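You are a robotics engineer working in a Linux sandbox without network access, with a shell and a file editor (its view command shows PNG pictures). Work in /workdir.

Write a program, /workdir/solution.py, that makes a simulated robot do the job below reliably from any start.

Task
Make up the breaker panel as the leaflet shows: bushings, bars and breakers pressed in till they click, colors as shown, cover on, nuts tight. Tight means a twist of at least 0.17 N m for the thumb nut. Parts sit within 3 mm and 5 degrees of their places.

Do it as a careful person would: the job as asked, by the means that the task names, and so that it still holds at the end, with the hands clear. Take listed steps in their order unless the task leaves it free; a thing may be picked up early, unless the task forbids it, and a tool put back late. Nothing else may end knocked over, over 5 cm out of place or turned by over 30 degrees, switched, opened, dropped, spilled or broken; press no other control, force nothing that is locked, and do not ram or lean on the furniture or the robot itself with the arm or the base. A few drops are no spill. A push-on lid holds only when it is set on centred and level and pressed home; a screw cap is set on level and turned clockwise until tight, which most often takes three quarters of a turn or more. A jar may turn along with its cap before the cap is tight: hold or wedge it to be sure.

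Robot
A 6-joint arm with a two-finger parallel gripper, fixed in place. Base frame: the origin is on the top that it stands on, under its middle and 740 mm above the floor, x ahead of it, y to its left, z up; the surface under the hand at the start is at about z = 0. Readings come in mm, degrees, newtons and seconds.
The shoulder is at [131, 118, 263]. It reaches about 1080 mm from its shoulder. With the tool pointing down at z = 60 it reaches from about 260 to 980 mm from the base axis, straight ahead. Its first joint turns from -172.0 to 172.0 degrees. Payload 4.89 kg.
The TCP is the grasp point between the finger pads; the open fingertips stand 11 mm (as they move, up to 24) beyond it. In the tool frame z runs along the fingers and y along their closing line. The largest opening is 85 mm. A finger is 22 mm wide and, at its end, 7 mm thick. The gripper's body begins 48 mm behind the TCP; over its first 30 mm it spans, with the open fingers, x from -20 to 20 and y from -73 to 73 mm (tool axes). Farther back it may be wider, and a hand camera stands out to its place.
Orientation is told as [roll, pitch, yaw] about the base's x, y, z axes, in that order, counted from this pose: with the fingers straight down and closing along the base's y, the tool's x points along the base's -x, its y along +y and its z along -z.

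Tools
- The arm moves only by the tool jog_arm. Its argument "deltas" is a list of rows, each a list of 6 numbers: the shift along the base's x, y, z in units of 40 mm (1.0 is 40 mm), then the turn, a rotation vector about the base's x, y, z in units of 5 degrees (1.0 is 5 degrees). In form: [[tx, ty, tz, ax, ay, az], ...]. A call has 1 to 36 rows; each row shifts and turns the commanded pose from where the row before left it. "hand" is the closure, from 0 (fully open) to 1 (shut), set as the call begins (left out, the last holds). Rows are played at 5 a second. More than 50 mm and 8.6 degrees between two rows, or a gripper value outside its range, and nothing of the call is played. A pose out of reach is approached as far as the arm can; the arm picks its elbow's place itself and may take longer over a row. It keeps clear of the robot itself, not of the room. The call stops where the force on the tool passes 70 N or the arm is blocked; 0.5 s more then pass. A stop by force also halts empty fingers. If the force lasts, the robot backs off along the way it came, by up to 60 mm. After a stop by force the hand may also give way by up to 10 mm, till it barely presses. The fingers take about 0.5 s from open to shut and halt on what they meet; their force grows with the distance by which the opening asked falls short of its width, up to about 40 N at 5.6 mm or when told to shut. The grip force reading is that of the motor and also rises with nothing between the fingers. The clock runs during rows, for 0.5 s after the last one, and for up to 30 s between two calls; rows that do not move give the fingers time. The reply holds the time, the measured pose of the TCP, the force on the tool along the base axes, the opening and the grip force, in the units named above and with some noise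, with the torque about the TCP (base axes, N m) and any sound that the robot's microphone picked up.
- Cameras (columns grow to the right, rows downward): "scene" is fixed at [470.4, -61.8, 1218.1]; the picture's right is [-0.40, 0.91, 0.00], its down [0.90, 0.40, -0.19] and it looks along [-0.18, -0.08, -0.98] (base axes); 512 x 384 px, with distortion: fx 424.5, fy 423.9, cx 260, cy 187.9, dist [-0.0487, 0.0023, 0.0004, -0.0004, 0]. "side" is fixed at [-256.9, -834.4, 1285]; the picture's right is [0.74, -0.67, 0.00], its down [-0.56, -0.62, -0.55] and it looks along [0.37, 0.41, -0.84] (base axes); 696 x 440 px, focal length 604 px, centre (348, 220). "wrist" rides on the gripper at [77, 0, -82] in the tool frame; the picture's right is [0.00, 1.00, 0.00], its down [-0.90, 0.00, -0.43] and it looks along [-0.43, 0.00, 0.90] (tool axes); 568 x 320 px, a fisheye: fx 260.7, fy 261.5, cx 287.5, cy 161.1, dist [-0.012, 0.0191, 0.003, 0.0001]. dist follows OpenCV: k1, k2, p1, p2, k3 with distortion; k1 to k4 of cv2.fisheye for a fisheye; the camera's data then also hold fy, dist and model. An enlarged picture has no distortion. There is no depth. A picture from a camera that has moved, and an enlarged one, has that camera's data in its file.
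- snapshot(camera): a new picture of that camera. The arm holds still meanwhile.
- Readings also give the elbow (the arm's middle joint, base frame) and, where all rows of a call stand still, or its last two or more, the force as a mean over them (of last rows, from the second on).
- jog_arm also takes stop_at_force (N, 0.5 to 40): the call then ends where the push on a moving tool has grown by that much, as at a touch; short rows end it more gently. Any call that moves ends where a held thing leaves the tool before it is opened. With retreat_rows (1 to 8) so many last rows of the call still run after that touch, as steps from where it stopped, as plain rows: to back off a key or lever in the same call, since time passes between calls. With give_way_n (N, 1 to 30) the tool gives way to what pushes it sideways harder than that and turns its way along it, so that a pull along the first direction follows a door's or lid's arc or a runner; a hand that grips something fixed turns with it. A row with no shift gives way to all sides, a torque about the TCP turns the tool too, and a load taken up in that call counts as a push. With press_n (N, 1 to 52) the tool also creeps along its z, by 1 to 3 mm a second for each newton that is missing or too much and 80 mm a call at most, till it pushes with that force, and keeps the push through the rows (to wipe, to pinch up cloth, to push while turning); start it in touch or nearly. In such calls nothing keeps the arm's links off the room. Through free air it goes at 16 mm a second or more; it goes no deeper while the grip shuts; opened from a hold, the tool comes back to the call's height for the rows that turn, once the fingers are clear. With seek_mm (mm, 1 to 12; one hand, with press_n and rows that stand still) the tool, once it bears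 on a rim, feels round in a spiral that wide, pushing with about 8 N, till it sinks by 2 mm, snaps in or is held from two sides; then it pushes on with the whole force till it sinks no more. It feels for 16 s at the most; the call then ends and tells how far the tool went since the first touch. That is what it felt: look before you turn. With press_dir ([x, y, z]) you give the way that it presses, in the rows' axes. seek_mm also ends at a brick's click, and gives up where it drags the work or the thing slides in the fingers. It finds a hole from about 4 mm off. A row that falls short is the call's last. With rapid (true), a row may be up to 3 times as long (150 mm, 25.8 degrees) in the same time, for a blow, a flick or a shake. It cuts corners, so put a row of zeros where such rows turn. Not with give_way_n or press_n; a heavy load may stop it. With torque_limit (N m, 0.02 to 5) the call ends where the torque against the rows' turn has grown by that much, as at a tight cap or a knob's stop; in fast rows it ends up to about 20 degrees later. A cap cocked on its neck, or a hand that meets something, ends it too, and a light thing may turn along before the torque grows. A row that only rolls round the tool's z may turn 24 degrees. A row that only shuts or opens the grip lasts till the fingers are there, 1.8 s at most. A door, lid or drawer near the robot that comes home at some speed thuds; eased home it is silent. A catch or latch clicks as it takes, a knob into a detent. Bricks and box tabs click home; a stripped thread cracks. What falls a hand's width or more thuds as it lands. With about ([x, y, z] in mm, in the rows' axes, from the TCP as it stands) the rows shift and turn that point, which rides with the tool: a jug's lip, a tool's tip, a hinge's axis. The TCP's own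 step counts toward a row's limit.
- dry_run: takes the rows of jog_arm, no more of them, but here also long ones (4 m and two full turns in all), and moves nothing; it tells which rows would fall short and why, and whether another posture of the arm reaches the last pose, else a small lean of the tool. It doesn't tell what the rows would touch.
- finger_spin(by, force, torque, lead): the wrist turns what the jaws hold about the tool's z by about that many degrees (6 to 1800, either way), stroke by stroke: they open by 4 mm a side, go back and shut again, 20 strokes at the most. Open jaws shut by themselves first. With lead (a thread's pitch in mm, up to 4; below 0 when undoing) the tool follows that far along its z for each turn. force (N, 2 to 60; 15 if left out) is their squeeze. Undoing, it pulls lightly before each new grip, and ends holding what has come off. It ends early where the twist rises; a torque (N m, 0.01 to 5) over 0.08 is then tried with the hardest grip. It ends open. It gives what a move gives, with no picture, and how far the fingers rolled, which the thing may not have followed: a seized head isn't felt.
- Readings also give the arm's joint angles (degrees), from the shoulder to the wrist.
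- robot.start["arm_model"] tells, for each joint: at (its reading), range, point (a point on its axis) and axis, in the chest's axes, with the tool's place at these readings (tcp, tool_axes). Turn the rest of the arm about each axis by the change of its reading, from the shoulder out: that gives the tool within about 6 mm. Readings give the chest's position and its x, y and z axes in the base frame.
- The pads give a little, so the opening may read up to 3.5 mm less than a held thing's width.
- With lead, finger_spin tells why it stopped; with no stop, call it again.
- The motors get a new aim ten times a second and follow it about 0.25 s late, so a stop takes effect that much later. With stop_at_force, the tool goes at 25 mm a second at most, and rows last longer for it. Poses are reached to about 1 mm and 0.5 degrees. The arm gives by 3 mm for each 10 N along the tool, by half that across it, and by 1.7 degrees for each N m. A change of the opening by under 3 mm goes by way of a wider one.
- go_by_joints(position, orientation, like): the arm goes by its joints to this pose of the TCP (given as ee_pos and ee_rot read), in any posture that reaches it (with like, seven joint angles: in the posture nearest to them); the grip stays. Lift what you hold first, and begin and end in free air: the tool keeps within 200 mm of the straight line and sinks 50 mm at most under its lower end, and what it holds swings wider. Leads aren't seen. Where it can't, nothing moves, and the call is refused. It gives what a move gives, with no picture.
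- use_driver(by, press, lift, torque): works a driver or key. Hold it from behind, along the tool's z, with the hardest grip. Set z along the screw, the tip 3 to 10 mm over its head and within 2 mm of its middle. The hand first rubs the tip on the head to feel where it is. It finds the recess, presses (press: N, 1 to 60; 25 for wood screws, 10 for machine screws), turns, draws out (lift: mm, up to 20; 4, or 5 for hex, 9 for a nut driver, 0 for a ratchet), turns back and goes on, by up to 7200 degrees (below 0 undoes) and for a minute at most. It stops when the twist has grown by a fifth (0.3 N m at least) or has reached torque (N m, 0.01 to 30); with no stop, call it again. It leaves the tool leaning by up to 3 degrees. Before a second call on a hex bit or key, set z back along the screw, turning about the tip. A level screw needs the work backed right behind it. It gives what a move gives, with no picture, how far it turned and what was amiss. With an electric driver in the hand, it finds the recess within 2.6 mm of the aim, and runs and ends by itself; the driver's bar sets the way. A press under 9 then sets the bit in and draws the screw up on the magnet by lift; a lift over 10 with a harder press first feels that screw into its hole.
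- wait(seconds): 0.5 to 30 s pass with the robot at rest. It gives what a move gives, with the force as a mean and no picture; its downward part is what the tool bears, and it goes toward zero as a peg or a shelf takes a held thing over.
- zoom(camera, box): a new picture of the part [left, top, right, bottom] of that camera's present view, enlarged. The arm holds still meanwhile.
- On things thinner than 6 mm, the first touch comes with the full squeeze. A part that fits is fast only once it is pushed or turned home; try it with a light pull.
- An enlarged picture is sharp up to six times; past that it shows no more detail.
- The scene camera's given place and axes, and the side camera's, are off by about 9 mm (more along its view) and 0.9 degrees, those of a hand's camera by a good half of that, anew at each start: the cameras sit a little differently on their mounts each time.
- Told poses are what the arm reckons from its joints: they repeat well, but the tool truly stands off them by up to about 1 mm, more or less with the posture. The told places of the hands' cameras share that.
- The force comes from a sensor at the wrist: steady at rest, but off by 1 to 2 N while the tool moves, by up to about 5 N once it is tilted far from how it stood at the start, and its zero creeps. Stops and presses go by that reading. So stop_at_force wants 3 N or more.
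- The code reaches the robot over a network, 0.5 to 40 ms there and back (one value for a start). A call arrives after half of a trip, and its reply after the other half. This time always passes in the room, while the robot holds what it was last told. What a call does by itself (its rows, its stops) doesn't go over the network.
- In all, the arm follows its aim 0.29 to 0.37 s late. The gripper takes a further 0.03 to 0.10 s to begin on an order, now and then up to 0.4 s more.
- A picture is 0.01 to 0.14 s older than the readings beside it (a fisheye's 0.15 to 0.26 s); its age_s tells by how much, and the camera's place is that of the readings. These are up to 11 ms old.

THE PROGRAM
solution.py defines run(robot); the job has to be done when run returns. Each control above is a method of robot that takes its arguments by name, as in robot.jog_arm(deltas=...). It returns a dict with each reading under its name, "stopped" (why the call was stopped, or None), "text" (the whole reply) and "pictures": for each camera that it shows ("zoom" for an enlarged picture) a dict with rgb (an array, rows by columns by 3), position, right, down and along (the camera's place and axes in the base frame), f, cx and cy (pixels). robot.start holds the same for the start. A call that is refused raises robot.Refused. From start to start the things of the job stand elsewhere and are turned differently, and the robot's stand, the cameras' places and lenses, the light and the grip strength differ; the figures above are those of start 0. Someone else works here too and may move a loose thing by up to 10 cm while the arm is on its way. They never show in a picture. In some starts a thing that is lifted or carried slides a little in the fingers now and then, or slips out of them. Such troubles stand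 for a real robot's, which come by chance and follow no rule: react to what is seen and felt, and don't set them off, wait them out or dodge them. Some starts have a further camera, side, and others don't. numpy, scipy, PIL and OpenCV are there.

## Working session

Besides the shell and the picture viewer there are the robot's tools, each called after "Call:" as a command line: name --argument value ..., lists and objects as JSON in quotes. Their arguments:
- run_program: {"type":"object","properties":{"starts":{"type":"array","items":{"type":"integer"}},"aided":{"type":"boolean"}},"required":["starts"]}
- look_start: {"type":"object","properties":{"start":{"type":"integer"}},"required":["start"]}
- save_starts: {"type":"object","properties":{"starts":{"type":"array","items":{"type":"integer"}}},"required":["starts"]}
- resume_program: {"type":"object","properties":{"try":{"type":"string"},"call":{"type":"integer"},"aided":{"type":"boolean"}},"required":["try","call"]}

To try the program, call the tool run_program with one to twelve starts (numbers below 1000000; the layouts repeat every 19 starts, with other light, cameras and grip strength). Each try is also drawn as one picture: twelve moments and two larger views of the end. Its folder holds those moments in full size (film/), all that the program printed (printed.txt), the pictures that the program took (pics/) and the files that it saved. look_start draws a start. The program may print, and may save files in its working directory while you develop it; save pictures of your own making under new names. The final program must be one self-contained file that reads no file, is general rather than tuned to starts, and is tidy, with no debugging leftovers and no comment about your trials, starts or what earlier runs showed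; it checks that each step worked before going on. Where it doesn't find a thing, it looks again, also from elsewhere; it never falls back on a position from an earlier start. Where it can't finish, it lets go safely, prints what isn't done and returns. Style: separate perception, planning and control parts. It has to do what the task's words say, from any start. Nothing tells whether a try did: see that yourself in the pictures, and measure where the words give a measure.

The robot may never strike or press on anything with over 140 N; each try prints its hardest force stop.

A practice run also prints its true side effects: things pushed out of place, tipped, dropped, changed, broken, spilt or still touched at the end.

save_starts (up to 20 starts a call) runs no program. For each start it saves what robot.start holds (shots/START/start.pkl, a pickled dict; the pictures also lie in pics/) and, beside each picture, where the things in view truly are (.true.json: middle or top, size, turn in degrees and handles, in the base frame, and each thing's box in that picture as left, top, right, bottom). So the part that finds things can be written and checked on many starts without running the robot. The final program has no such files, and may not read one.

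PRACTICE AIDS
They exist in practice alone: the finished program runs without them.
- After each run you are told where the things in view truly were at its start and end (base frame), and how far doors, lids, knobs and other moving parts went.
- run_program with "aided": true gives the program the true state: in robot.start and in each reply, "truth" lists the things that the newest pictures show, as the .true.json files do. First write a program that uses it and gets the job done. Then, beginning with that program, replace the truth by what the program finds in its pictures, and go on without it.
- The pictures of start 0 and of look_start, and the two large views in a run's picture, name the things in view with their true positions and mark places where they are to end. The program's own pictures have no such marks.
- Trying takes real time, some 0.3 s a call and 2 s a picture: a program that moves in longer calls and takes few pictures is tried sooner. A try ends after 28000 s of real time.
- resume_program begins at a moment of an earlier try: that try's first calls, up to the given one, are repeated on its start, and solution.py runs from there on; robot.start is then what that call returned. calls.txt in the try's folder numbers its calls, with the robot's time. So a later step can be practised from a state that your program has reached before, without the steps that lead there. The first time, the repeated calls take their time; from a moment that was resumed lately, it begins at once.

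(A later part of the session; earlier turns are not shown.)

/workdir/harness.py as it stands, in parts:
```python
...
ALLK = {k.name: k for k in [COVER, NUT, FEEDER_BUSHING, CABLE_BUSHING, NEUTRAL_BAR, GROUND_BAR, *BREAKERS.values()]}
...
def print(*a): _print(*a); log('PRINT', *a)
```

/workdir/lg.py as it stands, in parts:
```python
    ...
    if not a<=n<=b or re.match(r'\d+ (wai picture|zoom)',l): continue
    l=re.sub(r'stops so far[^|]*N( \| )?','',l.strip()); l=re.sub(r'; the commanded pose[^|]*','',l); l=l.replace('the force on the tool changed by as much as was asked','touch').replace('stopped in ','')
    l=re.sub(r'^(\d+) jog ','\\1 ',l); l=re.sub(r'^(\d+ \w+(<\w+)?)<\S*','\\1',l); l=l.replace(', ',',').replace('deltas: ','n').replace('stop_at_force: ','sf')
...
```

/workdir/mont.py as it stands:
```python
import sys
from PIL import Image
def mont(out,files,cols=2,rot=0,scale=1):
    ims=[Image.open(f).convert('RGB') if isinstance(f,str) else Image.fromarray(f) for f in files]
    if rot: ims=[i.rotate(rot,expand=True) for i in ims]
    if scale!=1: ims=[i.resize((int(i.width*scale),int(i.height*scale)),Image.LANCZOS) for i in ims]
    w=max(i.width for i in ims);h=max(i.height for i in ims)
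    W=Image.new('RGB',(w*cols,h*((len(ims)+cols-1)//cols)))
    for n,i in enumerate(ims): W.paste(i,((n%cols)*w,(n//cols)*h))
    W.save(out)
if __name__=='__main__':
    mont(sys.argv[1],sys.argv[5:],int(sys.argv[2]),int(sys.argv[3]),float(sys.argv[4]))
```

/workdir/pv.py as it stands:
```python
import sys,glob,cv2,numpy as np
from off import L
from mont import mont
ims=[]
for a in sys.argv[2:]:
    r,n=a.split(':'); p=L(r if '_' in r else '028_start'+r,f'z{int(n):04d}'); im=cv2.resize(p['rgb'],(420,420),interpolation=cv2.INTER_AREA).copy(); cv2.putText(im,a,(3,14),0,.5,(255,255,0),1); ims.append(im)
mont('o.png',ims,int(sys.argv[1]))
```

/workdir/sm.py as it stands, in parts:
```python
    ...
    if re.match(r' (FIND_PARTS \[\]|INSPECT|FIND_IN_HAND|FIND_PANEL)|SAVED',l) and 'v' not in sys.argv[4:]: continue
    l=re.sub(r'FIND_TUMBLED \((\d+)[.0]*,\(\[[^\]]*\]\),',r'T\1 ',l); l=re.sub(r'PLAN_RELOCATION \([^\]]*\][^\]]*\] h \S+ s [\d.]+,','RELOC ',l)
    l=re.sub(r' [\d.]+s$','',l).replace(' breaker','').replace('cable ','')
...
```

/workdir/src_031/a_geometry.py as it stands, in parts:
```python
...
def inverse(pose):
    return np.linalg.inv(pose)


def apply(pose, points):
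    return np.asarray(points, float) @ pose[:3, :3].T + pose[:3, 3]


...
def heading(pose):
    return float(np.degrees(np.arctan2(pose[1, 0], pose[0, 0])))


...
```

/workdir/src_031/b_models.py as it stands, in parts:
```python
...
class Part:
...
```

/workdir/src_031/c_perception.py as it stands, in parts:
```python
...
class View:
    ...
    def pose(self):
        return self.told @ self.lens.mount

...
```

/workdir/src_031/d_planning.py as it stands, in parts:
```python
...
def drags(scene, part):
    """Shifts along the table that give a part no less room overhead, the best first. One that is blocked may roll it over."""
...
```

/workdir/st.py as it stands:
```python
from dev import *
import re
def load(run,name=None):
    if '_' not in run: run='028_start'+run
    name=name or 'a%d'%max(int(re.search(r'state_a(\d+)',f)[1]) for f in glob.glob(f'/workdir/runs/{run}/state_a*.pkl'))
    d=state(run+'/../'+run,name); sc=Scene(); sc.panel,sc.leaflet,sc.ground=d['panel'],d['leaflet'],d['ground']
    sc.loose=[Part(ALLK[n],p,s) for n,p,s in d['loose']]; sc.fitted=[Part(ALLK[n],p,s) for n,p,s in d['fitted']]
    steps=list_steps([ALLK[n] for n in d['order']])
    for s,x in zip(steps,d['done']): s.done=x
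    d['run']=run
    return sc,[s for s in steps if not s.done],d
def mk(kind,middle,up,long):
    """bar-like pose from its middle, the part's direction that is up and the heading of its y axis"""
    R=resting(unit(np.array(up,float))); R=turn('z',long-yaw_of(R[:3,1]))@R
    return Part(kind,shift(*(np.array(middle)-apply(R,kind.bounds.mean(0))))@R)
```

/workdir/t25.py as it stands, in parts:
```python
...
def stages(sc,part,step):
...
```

View /workdir/runs/031_start54/film.png

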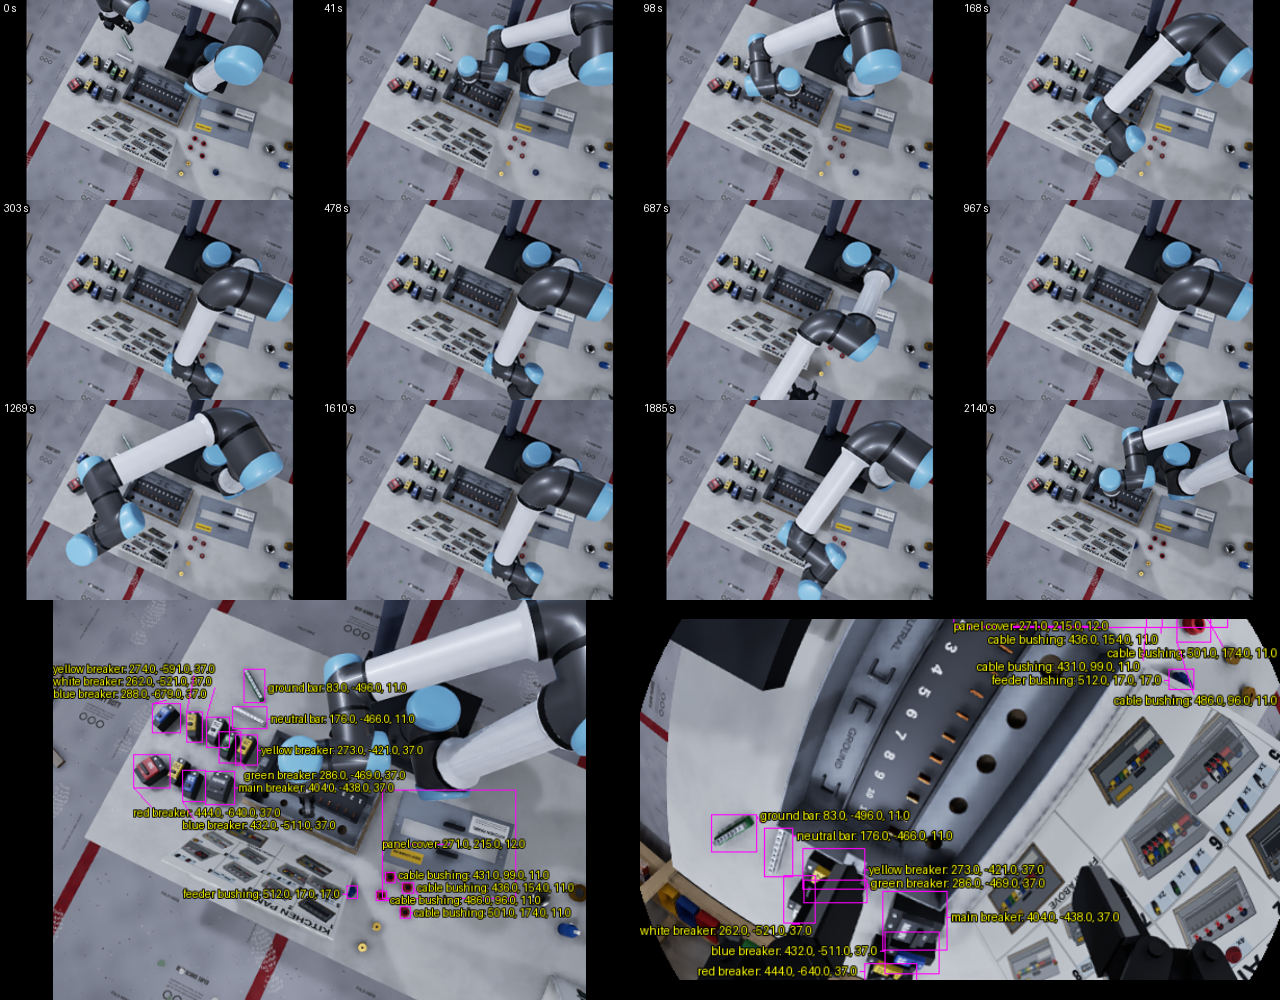

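```bash
cd /workdir && grep -n "zoom.*look_closely" runs/031_start54/log.txt | head -3 | cut -c1-40; grep -E "^[0-9]+ fin |FIND_NUT" runs/031_start57/log.txt | sed -E 's/ +/ /g; s/tighten<[^ ]*//; s/stops so far[^|]*//; s/\{by: 75.0, lead: 1.0, force: 35,//; s/ F \[[^]]*\]//' | cut -c1-260 | head -32; cat t25.py
```

```text
97:111 zoom picture<look<views_of<look_c
100:115 zoom picture<look<views_of<look_
103:119 zoom picture<look<views_of<look_
 FIND_NUT [-0.24 -0.09 4.43] 0.2s
 FIND_NUT [-0.08 0.25 4.25] 0.2s
 FIND_NUT [-0.27 0.39 1.5 ] 0.3s
 FIND_NUT [-0.11 0.3 0.76] 0.2s
 FIND_NUT [-0.11 0.06 0.19] 0.2s
648 fin   torque: 0.27} t1029 [294.3, -37.4, 118.8] [-0.1, -0.1, 71.2] M [0.0, 0.1, -0.01] w 34.8 fingers rolled: 75.0 | strokes: 2
650 fin   torque: 0.27} t1040 [294.2, -37.7, 118.6] [0.0, -0.1, 70.8] M [-0.04, 0.13, 0.01] w 34.5 fingers rolled: 75.0 | strokes: 2
652 fin   torque: 0.27} t1051 [294.1, -37.8, 118.3] [-0.2, 0.1, 70.8] M [-0.05, 0.11, 0.0] w 34.8 fingers rolled: 75.0 | strokes: 2
654 fin   torque: 0.27} t1062 [294.4, -37.7, 118.1] [-0.1, 0.2, 71.1] M [0.03, 0.18, 0.02] w 34.5 fingers rolled: 75.0 | strokes: 2
656 fin   torque: 0.27} t1078 [294.8, -38.1, 117.9] [0.1, -0.3, 123.8] M [0.01, 0.17, 0.02] w 34.5 fingers rolled: 22.0 | strokes: 2 | stopped: the twist at the wrist rose to the torque asked for
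 FIND_NUT [-0.39 0.56 -0.72] 0.3s
 FIND_NUT [0.17 0.01 4.63] 0.2s
 FIND_NUT [ 0.25 -0.13 4.85] 0.2s
 FIND_NUT [0.27 0.37 1.8 ] 0.2s
 FIND_NUT [0.23 0.01 0.25] 0.2s
776 fin   torque: 0.27} t1294 [294.2, -343.6, 118.5] [0.0, 0.0, -141.1] M [-0.03, 0.2, 0.0] w 34.8 fingers rolled: 75.0 | strokes: 2
778 fin   torque: 0.27} t1304 [294.2, -343.7, 118.2] [0.0, 0.1, -141.3] M [-0.06, 0.17, 0.01] w 33.9 fingers rolled: 75.0 | strokes: 2
780 fin   torque: 0.27} t1315 [294.0, -343.8, 118.5] [0.0, 0.0, -141.1] M [-0.06, 0.21, -0.01] w 33.9 fingers rolled: 75.0 | strokes: 2
782 fin   torque: 0.27} t1327 [294.0, -343.8, 118.1] [0.0, 0.0, -141.0] M [-0.06, 0.2, 0.01] w 33.9 fingers rolled: 75.0 | strokes: 2
784 fin   torque: 0.27} t1340 [294.2, -343.4, 117.8] [0.0, 0.0, -140.8] M [-0.02, 0.21, 0.01] w 33.9 fingers rolled: 75.0 | strokes: 2
786 fin   torque: 0.27} t1351 [294.0, -343.8, 119.0] [0.0, 0.0, -141.1] M [-0.12, 0.13, 0.02] w 33.9 fingers rolled: 75.0 | strokes: 2
788 fin   torque: 0.27} t1363 [294.2, -343.7, 118.6] [0.0, 0.0, -141.1] M [-0.05, 0.17, 0.01] w 33.9 fingers rolled: 75.0 | strokes: 2
790 fin   torque: 0.27} t1382 [294.4, -343.6, 118.1] [0.0, 0.0, -140.8] M [-0.02, 0.26, 0.01] w 33.9 fingers rolled: 75.0 | strokes: 3
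792 fin   torque: 0.27} t1394 [294.5, -343.4, 117.5] [0.1, 0.0, -141.1] M [-0.12, 0.15, 0.0] w 33.9 fingers rolled: 75.0 | strokes: 2
794 fin   torque: 0.27} t1414 [294.1, -343.7, 118.8] [0.0, 0.0, -140.4] M [-0.05, 0.16, 0.0] w 33.9 fingers rolled: 75.0 | strokes: 3
796 fin   torque: 0.27} t1433 [294.2, -343.7, 118.5] [0.0, 0.0, -140.5] M [-0.03, 0.22, 0.02] w 33.9 fingers rolled: 75.0 | strokes: 3
798 fin   torque: 0.27} t1453 [294.1, -343.7, 118.0] [0.1, 0.1, -140.9] M [-0.12, 0.18, 0.01] w 34.8 fingers rolled: 75.0 | strokes: 3
800 fin   torque: 0.22} t1469 [294.2, -343.8, 118.9] [0.0, 0.0, -74.6] M [-0.01, 0.24, 0.0] w 34.5 fingers rolled: 8.0 | strokes: 2 | stopped: the twist at the wrist rose to the torque asked for
 FIND_NUT [0.2 0.03 0.15] 0.2s
from st import *
def stages(sc,part,step):
    space=functools.lru_cache()(lambda o,w:Space(sc.things(w),o)); n=Counter(); ex=[]
    n['pinches']=len(list(pinches(part))); best=(-1,)
    for pinch,up in regrasps(part):
        n['regr']+=1; tool=part.pose@pinch.grasp; ar=space(round(pinch.opening),None)
        g=ar.hand_gap(tool)
        if g>best[0]: best=(g,tool[:3,3].round(),tool[:3,2].round(2),pinch.width,pinch.opening)
        if g<=1.5: continue
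        n['at']+=1
        if not all(ar.hand_gap(backed(tool,dz))>1.5 for dz in (12,25,40)): continue
        n['way']+=1
        if not all(space(round(o),part).hand_gap(tool)>0.5 for o in np.linspace(pinch.width+1,pinch.opening,4)[:3]): continue
        n['sweep']+=1
        for side in (False,True):
            if ar.gap(tool,side)>0:
                n['arm']+=1
                if n['arm']<40:
                    t=Transfer(part,pinch,side); e,l=t.spaces(sc)
                    ex.append((tool[:3,3].round().tolist(),tool[:3,2].round(2).tolist(),side,bool(e.route(t.hover(sc),hub(sc,side),side)),bool(l.route(drawn_clear(l,backed(tool,30)),hub(sc,side),side))))
    print(dict(n),best); print(*ex[:6],sep='\n')
if __name__=='__main__':
  for run,part in (('46',None),('49',None),('44',mk(NEUTRAL_BAR,[132.6,-268.5,7.5],[1,0,.06],-5))):
    sc,steps,d=load(run,'a8' if run=='44' else None)
    if part: sc.loose.append(part)
    part=[p for p in sc.loose if not sc.stands(p)][-1]; print(run,part.middle,part.pose[:3,2],sc.panel[:3,3]); stages(sc,part,steps[0])
```

```bash
cd /workdir && python pv.py 3 031_start54:111 031_start54:115 031_start54:119 && cat > t34.py <<'EOF'
from t25 import *
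sc,steps,d=load('031_start54','a3')
p=Part(ALLK[d['lead'][0]],d['lead'][1]); sc.loose.append(p); print(p.middle,p.pose[:3,2], apply(inverse(sc.leaflet),p.middle), sc.leaflet[:3,3],heading(sc.leaflet))
stages(sc,p,steps[0]); print(drags(sc,p))
EOF
python t34.py
```

```text
[512.62  17.4   16.91] [-0.33 -0.93 -0.17] [ 38.43 220.2  -36.04] [ 466.07 -203.64    1.65] 1.0056915529452584
{'pinches': 2311, 'regr': 4548, 'at': 172, 'way': 111, 'sweep': 111, 'arm': 90} (5.510539118475806, array([516.,  25.,  32.]), array([-0.22, -0.6 , -0.77]), np.float64(32.0), np.float64(46.0))
([515.0, 22.0, 34.0], [-0.18, -0.47, -0.87], False, False, False)
([515.0, 22.0, 34.0], [-0.18, -0.47, -0.87], False, False, False)
([512.0, 24.0, 33.0], [-0.03, -0.53, -0.85], False, True, False)
([512.0, 24.0, 33.0], [-0.03, -0.53, -0.85], False, True, False)
([516.0, 26.0, 36.0], [-0.13, -0.32, -0.94], False, False, False)
([516.0, 26.0, 36.0], [-0.13, -0.32, -0.94], False, False, False)
[array([42.47, 42.38,  0.  ]), array([60.  , -0.06, -0.  ]), array([ 0.06, 60.  ,  0.  ]), array([ 42.38, -42.47,   0.  ]), array([-42.38,  42.47,   0.  ])]
```

View /workdir/o.png

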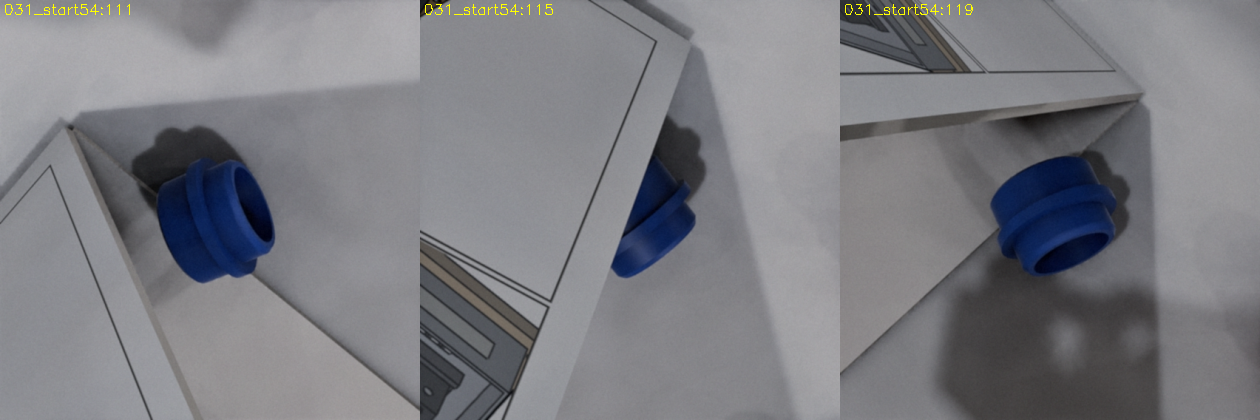

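```bash
cd /workdir && for r in 51 53 55 56 58 61 62; do echo == $r; grep -E "PRINT|DRY|PLAN_" runs/031_start$r/log.txt | sed -E "s/np.float64//; s/ +/ /g; s/PLAN_RELOCATION/RELOC/; s/\(\(([0-9]+)\.[0-9]*\), (True|False), '[^']*', '[^']*', array/\1 \2 /; s/^PRINT [^:]*: /! /; s/ h -?[0-9]+//; s/ [0-9.]+s$//" | cut -c1-130; done; sed -n '/yellow breaker \[ 274.3/,/slipped/p' runs/031_start52/log.txt | grep -E "jog" | sed -E 's/ +/ /g; s/M \[[^]]*\]//; s/<(relocate|put_down|pick)[^ ]*//' | cut -c1-170 | tail -6
```

```text
== 51
 RELOC ('neutral bar [ 61.9 -375.5 11.9] up [0. 0. 1.] s 0.63', 15 True ([-0., 0., 1.])))
! the main breaker slipped out of the fingers
! the blue breaker slipped out of the fingers
PRINT The panel is made up.
== 53
! (dropped)
 RELOC ('feeder bushing [466.9 193.6 17. ] up [-0.98 0.02 0.19] s 0.77', 32 False ([-0.31, 0.14, 0.94])))
! the fingers missed the cable bushing
! the cable bushing slipped out of the fingers
 RELOC ('cable bushing [ 367.6 -315.3 27.2] up [0.06 0.51 0.86] s 0.84', 26 False ([-0., 0., 1.])))
! the cable bushing slipped out of the fingers
 RELOC ('cable bushing [470.5 -46.7 13.8] up [ 0.78 -0.6 -0.16] s 0.88', 22 False ([ 0.81, -0.59, 0. ])))
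 RELOC ('cable bushing [519.6 270.9 14.3] up [ 0.99 0. -0.17] s 0.84', 26 False ([-0., -0., 1.])))
 RELOC ('cable bushing [481.7 256.7 13.4] up [-0.67 0.57 0.47] s 0.75', 26 False ([-0., 0., 1.])))
! the thumb nut slipped out of the fingers
! (dropped)
 RELOC ('thumb nut [585.6 95.9 8.7] up [0. 0. 1.] s 0.93', 22 False ([-0., -0., 1.])))
! the thumb nut slipped out of the fingers
 RELOC ('thumb nut [569.9 101.2 11.2] up [1. 0. 0.01] s 0.95', 15 False ([ 0.91, 0.41, -0. ])))
 PLAN_RETREATS (31, '[649.54 157.8 119.94] [ 0.3 37.5 11.8]')
 RELOC ('thumb nut [415.8 219.3 11.3] up [ 0.91 0.41 -0.02] s 0.94', 22 False ([0.31, 0.14, 0.94])))
PRINT The panel is made up.
== 55
! (dropped)
! (dropped)
! (dropped)
 PLAN_PRESS [ 283.63 -239.99 114.91] [ 0. 0. -89.9]
PRINT The panel is made up.
== 56
! (dropped)
 PLAN_PRESS [ 367.94 -138.97 60.35] [0. 0. 0.1]
! (dropped)
 RELOC ('yellow breaker [ 269.6 -225.2 47.4] up [0.22 0.98 0.01] s 0.79', 44 True ([ 0., -0., 1.])))
! the white breaker slipped out of the fingers
! (dropped)
 PLAN_PRESS [ 284.04 -214.48 115.35] [ 0. 0. -89.9]
! the green breaker slipped out of the fingers
! the blue breaker slipped out of the fingers
 RELOC ('blue breaker [ 341.8 -709.2 12.5] up [-0.02 1. 0.01] s 0.81', 75 False ([-0., 1., 0.])))
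 RELOC ('blue breaker [ 198.7 -550.2 11.9] up [0.01 1. 0. ] s 0.76', 75 False ([ 0., -0., 1.])))
! the thumb nut slipped out of the fingers
 RELOC ('thumb nut [540.2 140.8 8.5] up [0. 0. 1.] s 0.83', 22 False ([0., 0., 1.])))
PRINT The panel is made up.
== 58
PRINT The panel is made up.
== 61
 RELOC ('neutral bar [ 66.1 -375.5 11.2] up [0. 0. 1.] s 0.59', 9 False ([ 0., -0., 1.])))
! (dropped)
! (dropped)
 RELOC ('thumb nut [511.3 204. 6.5] up [-0.02 0. -1. ] s 0.86', 22 False ([ 0.29, 0.89, -0.34])))
 RELOC ('thumb nut [423.6 220.3 10.7] up [ 0. 1. -0.01] s 0.88', 22 False ([0.04, 0.34, 0.94])))
 RELOC ('thumb nut [598.1 95.6 7.6] up [0. 0. 1.] s 0.89', 22 False ([ 0., -0., 1.])))
PRINT The panel is made up.
== 62
! the cable bushing slipped out of the fingers
! go_by_joints was refused: it found no way there; nothing moved
! (dropped)
 RELOC ('white breaker [ 302.1 -380.2 36.5] up [-0. -0.54 0.84] s 0.67', 75 False ([-0., 0., 1.])))
! the white breaker slipped out of the fingers
 RELOC ('white breaker [ 352.3 -444.6 11.9] up [-0.03 -1. -0.01] s 0.71', 75 False ([-0., 0., 1.])))
! the white breaker slipped out of the fingers
! (dropped)
 RELOC ('green breaker [ 327.9 -287.6 54.1] up [-0.42 -0.9 -0.12] s 0.78', 75 False ([-0., -1., 0.])))
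 RELOC ('green breaker [ 177.2 -497.7 11.9] up [ 0. -1. 0.] s 0.85', 75 True ([-0., -0., 1.])))
! the blue breaker slipped out of the fingers
! the yellow breaker slipped out of the fingers
! the cover slipped out of the fingers
PRINT The panel is made up.
1153 jog travel {deltas: 18, hand: 0.27} t1926 [277.2, -550.0, 167.6] [-0.2, 0.2, 50.9] F [0.0, 0.6, -0.4]  w 62.4 hardest press of base, trunk or arm so far: 56 N
1157 jog lower<grasp {deltas: 2} t1929 [276.6, -549.3, 167.5] [-0.2, 0.2, 50.8] F [0.1, 0.0, -0.6]  w 62.4 hardest press of base, trunk or arm so far: 56 N
1158 jog touch<<genexpr><lower<grasp {deltas: 24, stop_at_force: 7} t1934 [276.8, -549.4, 77.6] [-0.1, -0.3, 50.8] F [-0.3, 0.6, -0.4]  w 62.4 hardest press of base, trun
1159 jog set_opening<grasp {deltas: 2, hand: 1.0} t1935 [276.8, -549.3, 77.7] [0.0, -0.3, 50.8] F [0.14, 0.32, 0.11]  w 44.7 hardest press of base, trunk or arm so far: 5
1166 jog touch<carry<fit<advance {deltas: 9, stop_at_force: 20} t1941 [276.7, -549.0, 108.3] [0.1, -0.3, 50.8] F [-0.1, 0.3, -1.6]  w 44.7 hardest press of base, trunk or
1168 jog travel<carry {deltas: 30} t1947 [295.4, -347.7, 202.1] [-0.1, -0.1, -72.0] F [0.0, 0.9, -0.6]  w 0.0 hardest press of base, trunk or arm so far: 56 N | stopped i
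```

```bash
cd /workdir && for f in runs/0[23]*/log.txt; do n=$(grep -n -m1 "hardest press" $f | cut -d: -f1); [ -n "$n" ] && echo "$f line $n: $(grep -o 'hardest press[^|]*' $f | uniq | sed 's/.*far: //' | tr '\n' ' ')"; done; n=$(grep -n -m1 "hardest press" runs/031_start52/log.txt | cut -d: -f1); sed -n "$((n-8)),$((n+3))p" runs/031_start52/log.txt | sed -E 's/ +/ /g' | cut -c1-260
```

```text
runs/028_start40/log.txt line 314: 76 N  77 N  
runs/028_start43/log.txt line 548: 78 N  
runs/030_start46/log.txt line 286: 79 N  
runs/031_start52/log.txt line 215: 43 N 56 N 56 N  56 N 56 N  56 N 56 N  56 N 56 N  56 N 56 N  56 N 56 N  56 N 56 N  56 N 56 N  56 N 56 N  56 N 56 N  56 N 56 N  56 N 56 N  56 N 56 N  56 N 56 N  56 N 56 N  56 N 56 N  56 N 56 N  56 N 56 N  56 N 56 N  56 N 56 N  56 N 56 N  56 N 56 N  56 N 56 N  56 N 
runs/031_start53/log.txt line 159: 78 N  81 N  
219 jog set_opening<grasp<pick<relocate {deltas: 2, hand: 1.0} t336 [461.9, -71.9, 31.2] [0.7, -30.1, -4.6] F [-0.38, -0.4, -0.54] M [-0.02, -0.08, 0.02] w 28.1 
220 jog touch<carry<put_down<relocate {deltas: 9, stop_at_force: 20} t338 [462.1, -72.0, 61.4] [0.8, -30.0, -4.6] F [0.1, -0.3, -0.9] M [0.02, -0.06, 0.02] w 28.1 
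222 jog travel<carry {deltas: 33} t345 [430.3, 279.1, 134.9] [0.1, 58.9, 170.3] F [-1.9, -0.8, -1.4] M [0.01, -0.31, 0.15] w 28.1 
223 jog settle<set_down<put_down<relocate {deltas: 1} t346 [432.0, 279.3, 135.0] [0.0, 58.9, 170.2] F [-1.9, -1.0, -1.2] M [0.02, -0.3, 0.18] w 28.1 
224 jog settle<set_down<put_down<relocate {deltas: 1} t347 [430.5, 278.8, 134.9] [0.0, 58.9, 170.2] F [-1.8, -1.6, -1.9] M [0.06, -0.36, 0.25] w 28.1 
225 jog settle<set_down<put_down<relocate {deltas: 1} t348 [431.0, 279.6, 134.7] [0.6, 58.2, 170.7] F [-1.9, -1.0, -1.8] M [0.03, -0.35, 0.18] w 28.1 
226 jog settle<set_down<put_down<relocate {deltas: 1} t349 [430.9, 279.6, 134.6] [0.0, 58.9, 170.2] F [-1.8, -0.6, -1.0] M [0.0, -0.24, 0.14] w 28.1 
227 jog touch<set_down<put_down<relocate {deltas: 25, stop_at_force: 6} t354 [431.0, 279.2, 41.1] [0.1, 58.9, 170.2] F [-1.8, -1.2, -1.3] M [0.04, -0.29, 0.21] w 28.1 
228 jog touch<set_down<put_down<relocate {deltas: 16, stop_at_force: 4} t358 [431.1, 279.0, 25.2] [-0.4, 58.5, 169.8] F [-1.2, -1.4, -1.2] M [0.06, -0.23, 0.23] w 28.1 the forearm leant on something, up to 43 N | hardest press of base, trunk or arm so far: 43 
229 jog set_opening<let_go<set_down<put_down {deltas: 2, hand: 0.51} t359 [431.3, 279.0, 25.5] [-0.6, 58.6, 169.6] F [-1.52, -1.17, -0.96] M [0.03, -0.21, 0.17] w 42.4 the forearm leant on something, up to 56 N | hardest press of base, trunk or arm so far: 56 
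230 jog touch<let_go<set_down<put_down {deltas: 27, stop_at_force: 12} t366 [431.0, 278.8, 124.4] [-0.4, 58.5, 169.8] F [-1.7, -1.5, -2.2] M [0.05, -0.39, 0.22] w 42.4 the forearm leant on something, up to 56 N | hardest press of base, trunk or arm so far: 56 
SAVED a6 at call 230 real 583
```

```bash
cd /workdir && for r in 028_start40 028_start43 030_start46 031_start53 031_start52; do echo == $r; grep -E "leant on|rammed|struck" runs/$r/log.txt | sed -E 's/ +/ /g; s/ F \[.* w [0-9.]+//; s/\| hardest.*//; s/\{[^}]*\}//' | cut -c1-220 | head -4; done; grep -l "leant" runs/*/log.txt | wc -l; grep -ho "the [a-z ]* leant on [a-z ']*" runs/*/log.txt | sort | uniq -c; grep -n "227\|228" runs/031_start52/calls.txt | head -3
```

```text
== 028_start40
269 jog touch<set_down<put_down<relocate  t624 [480.9, 202.3, 48.6] [-0.3, 59.4, 159.4] the forearm leant on something, up to 77 N 
301 jog touch<set_down<put_down<relocate  t712 [481.3, 202.7, 52.4] [-0.5, 60.0, 159.3] the forearm leant on something, up to 78 N 
== 028_start43
477 jog touch<set_down<put_down<relocate  t1160 [463.2, 279.2, 45.4] [0.7, 59.3, 169.0] the forearm leant on something, up to 79 N 
== 030_start46
308 jog touch<set_down<put_down<relocate  t586 [379.6, 327.0, 56.1] [-0.2, 60.0, 178.8] the forearm leant on something, up to 80 N 
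== 031_start53
181 jog touch<set_down<put_down<relocate  t299 [448.4, 304.2, 39.2] [0.1, 58.1, 170.9] the forearm leant on something, up to 79 N 
632 jog touch<set_down<put_down<relocate  t1070 [483.1, 256.3, 43.4] [-0.2, 59.8, 164.5] the forearm leant on something, up to 23 N 
633 jog touch<set_down<put_down<relocate  t1071 [483.2, 256.5, 44.2] [-0.8, 60.0, 164.1] the forearm leant on something, up to 81 N 
634 jog set_opening<let_go<set_down<put_down  t1072 [483.4, 256.9, 44.9] [-1.1, 60.1, 163.8] the forearm leant on something, up to 57 N 
== 031_start52
228 jog touch<set_down<put_down<relocate  t358 [431.1, 279.0, 25.2] [-0.4, 58.5, 169.8] the forearm leant on something, up to 43 N 
229 jog set_opening<let_go<set_down<put_down  t359 [431.3, 279.0, 25.5] [-0.6, 58.6, 169.6] the forearm leant on something, up to 56 N 
230 jog touch<let_go<set_down<put_down  t366 [431.0, 278.8, 124.4] [-0.4, 58.5, 169.8] the forearm leant on something, up to 56 N 
5
     12 the forearm leant on something
152:152 228.9 s jog_arm
227:227 354.4 s jog_arm
228:228 358.2 s jog_arm
```

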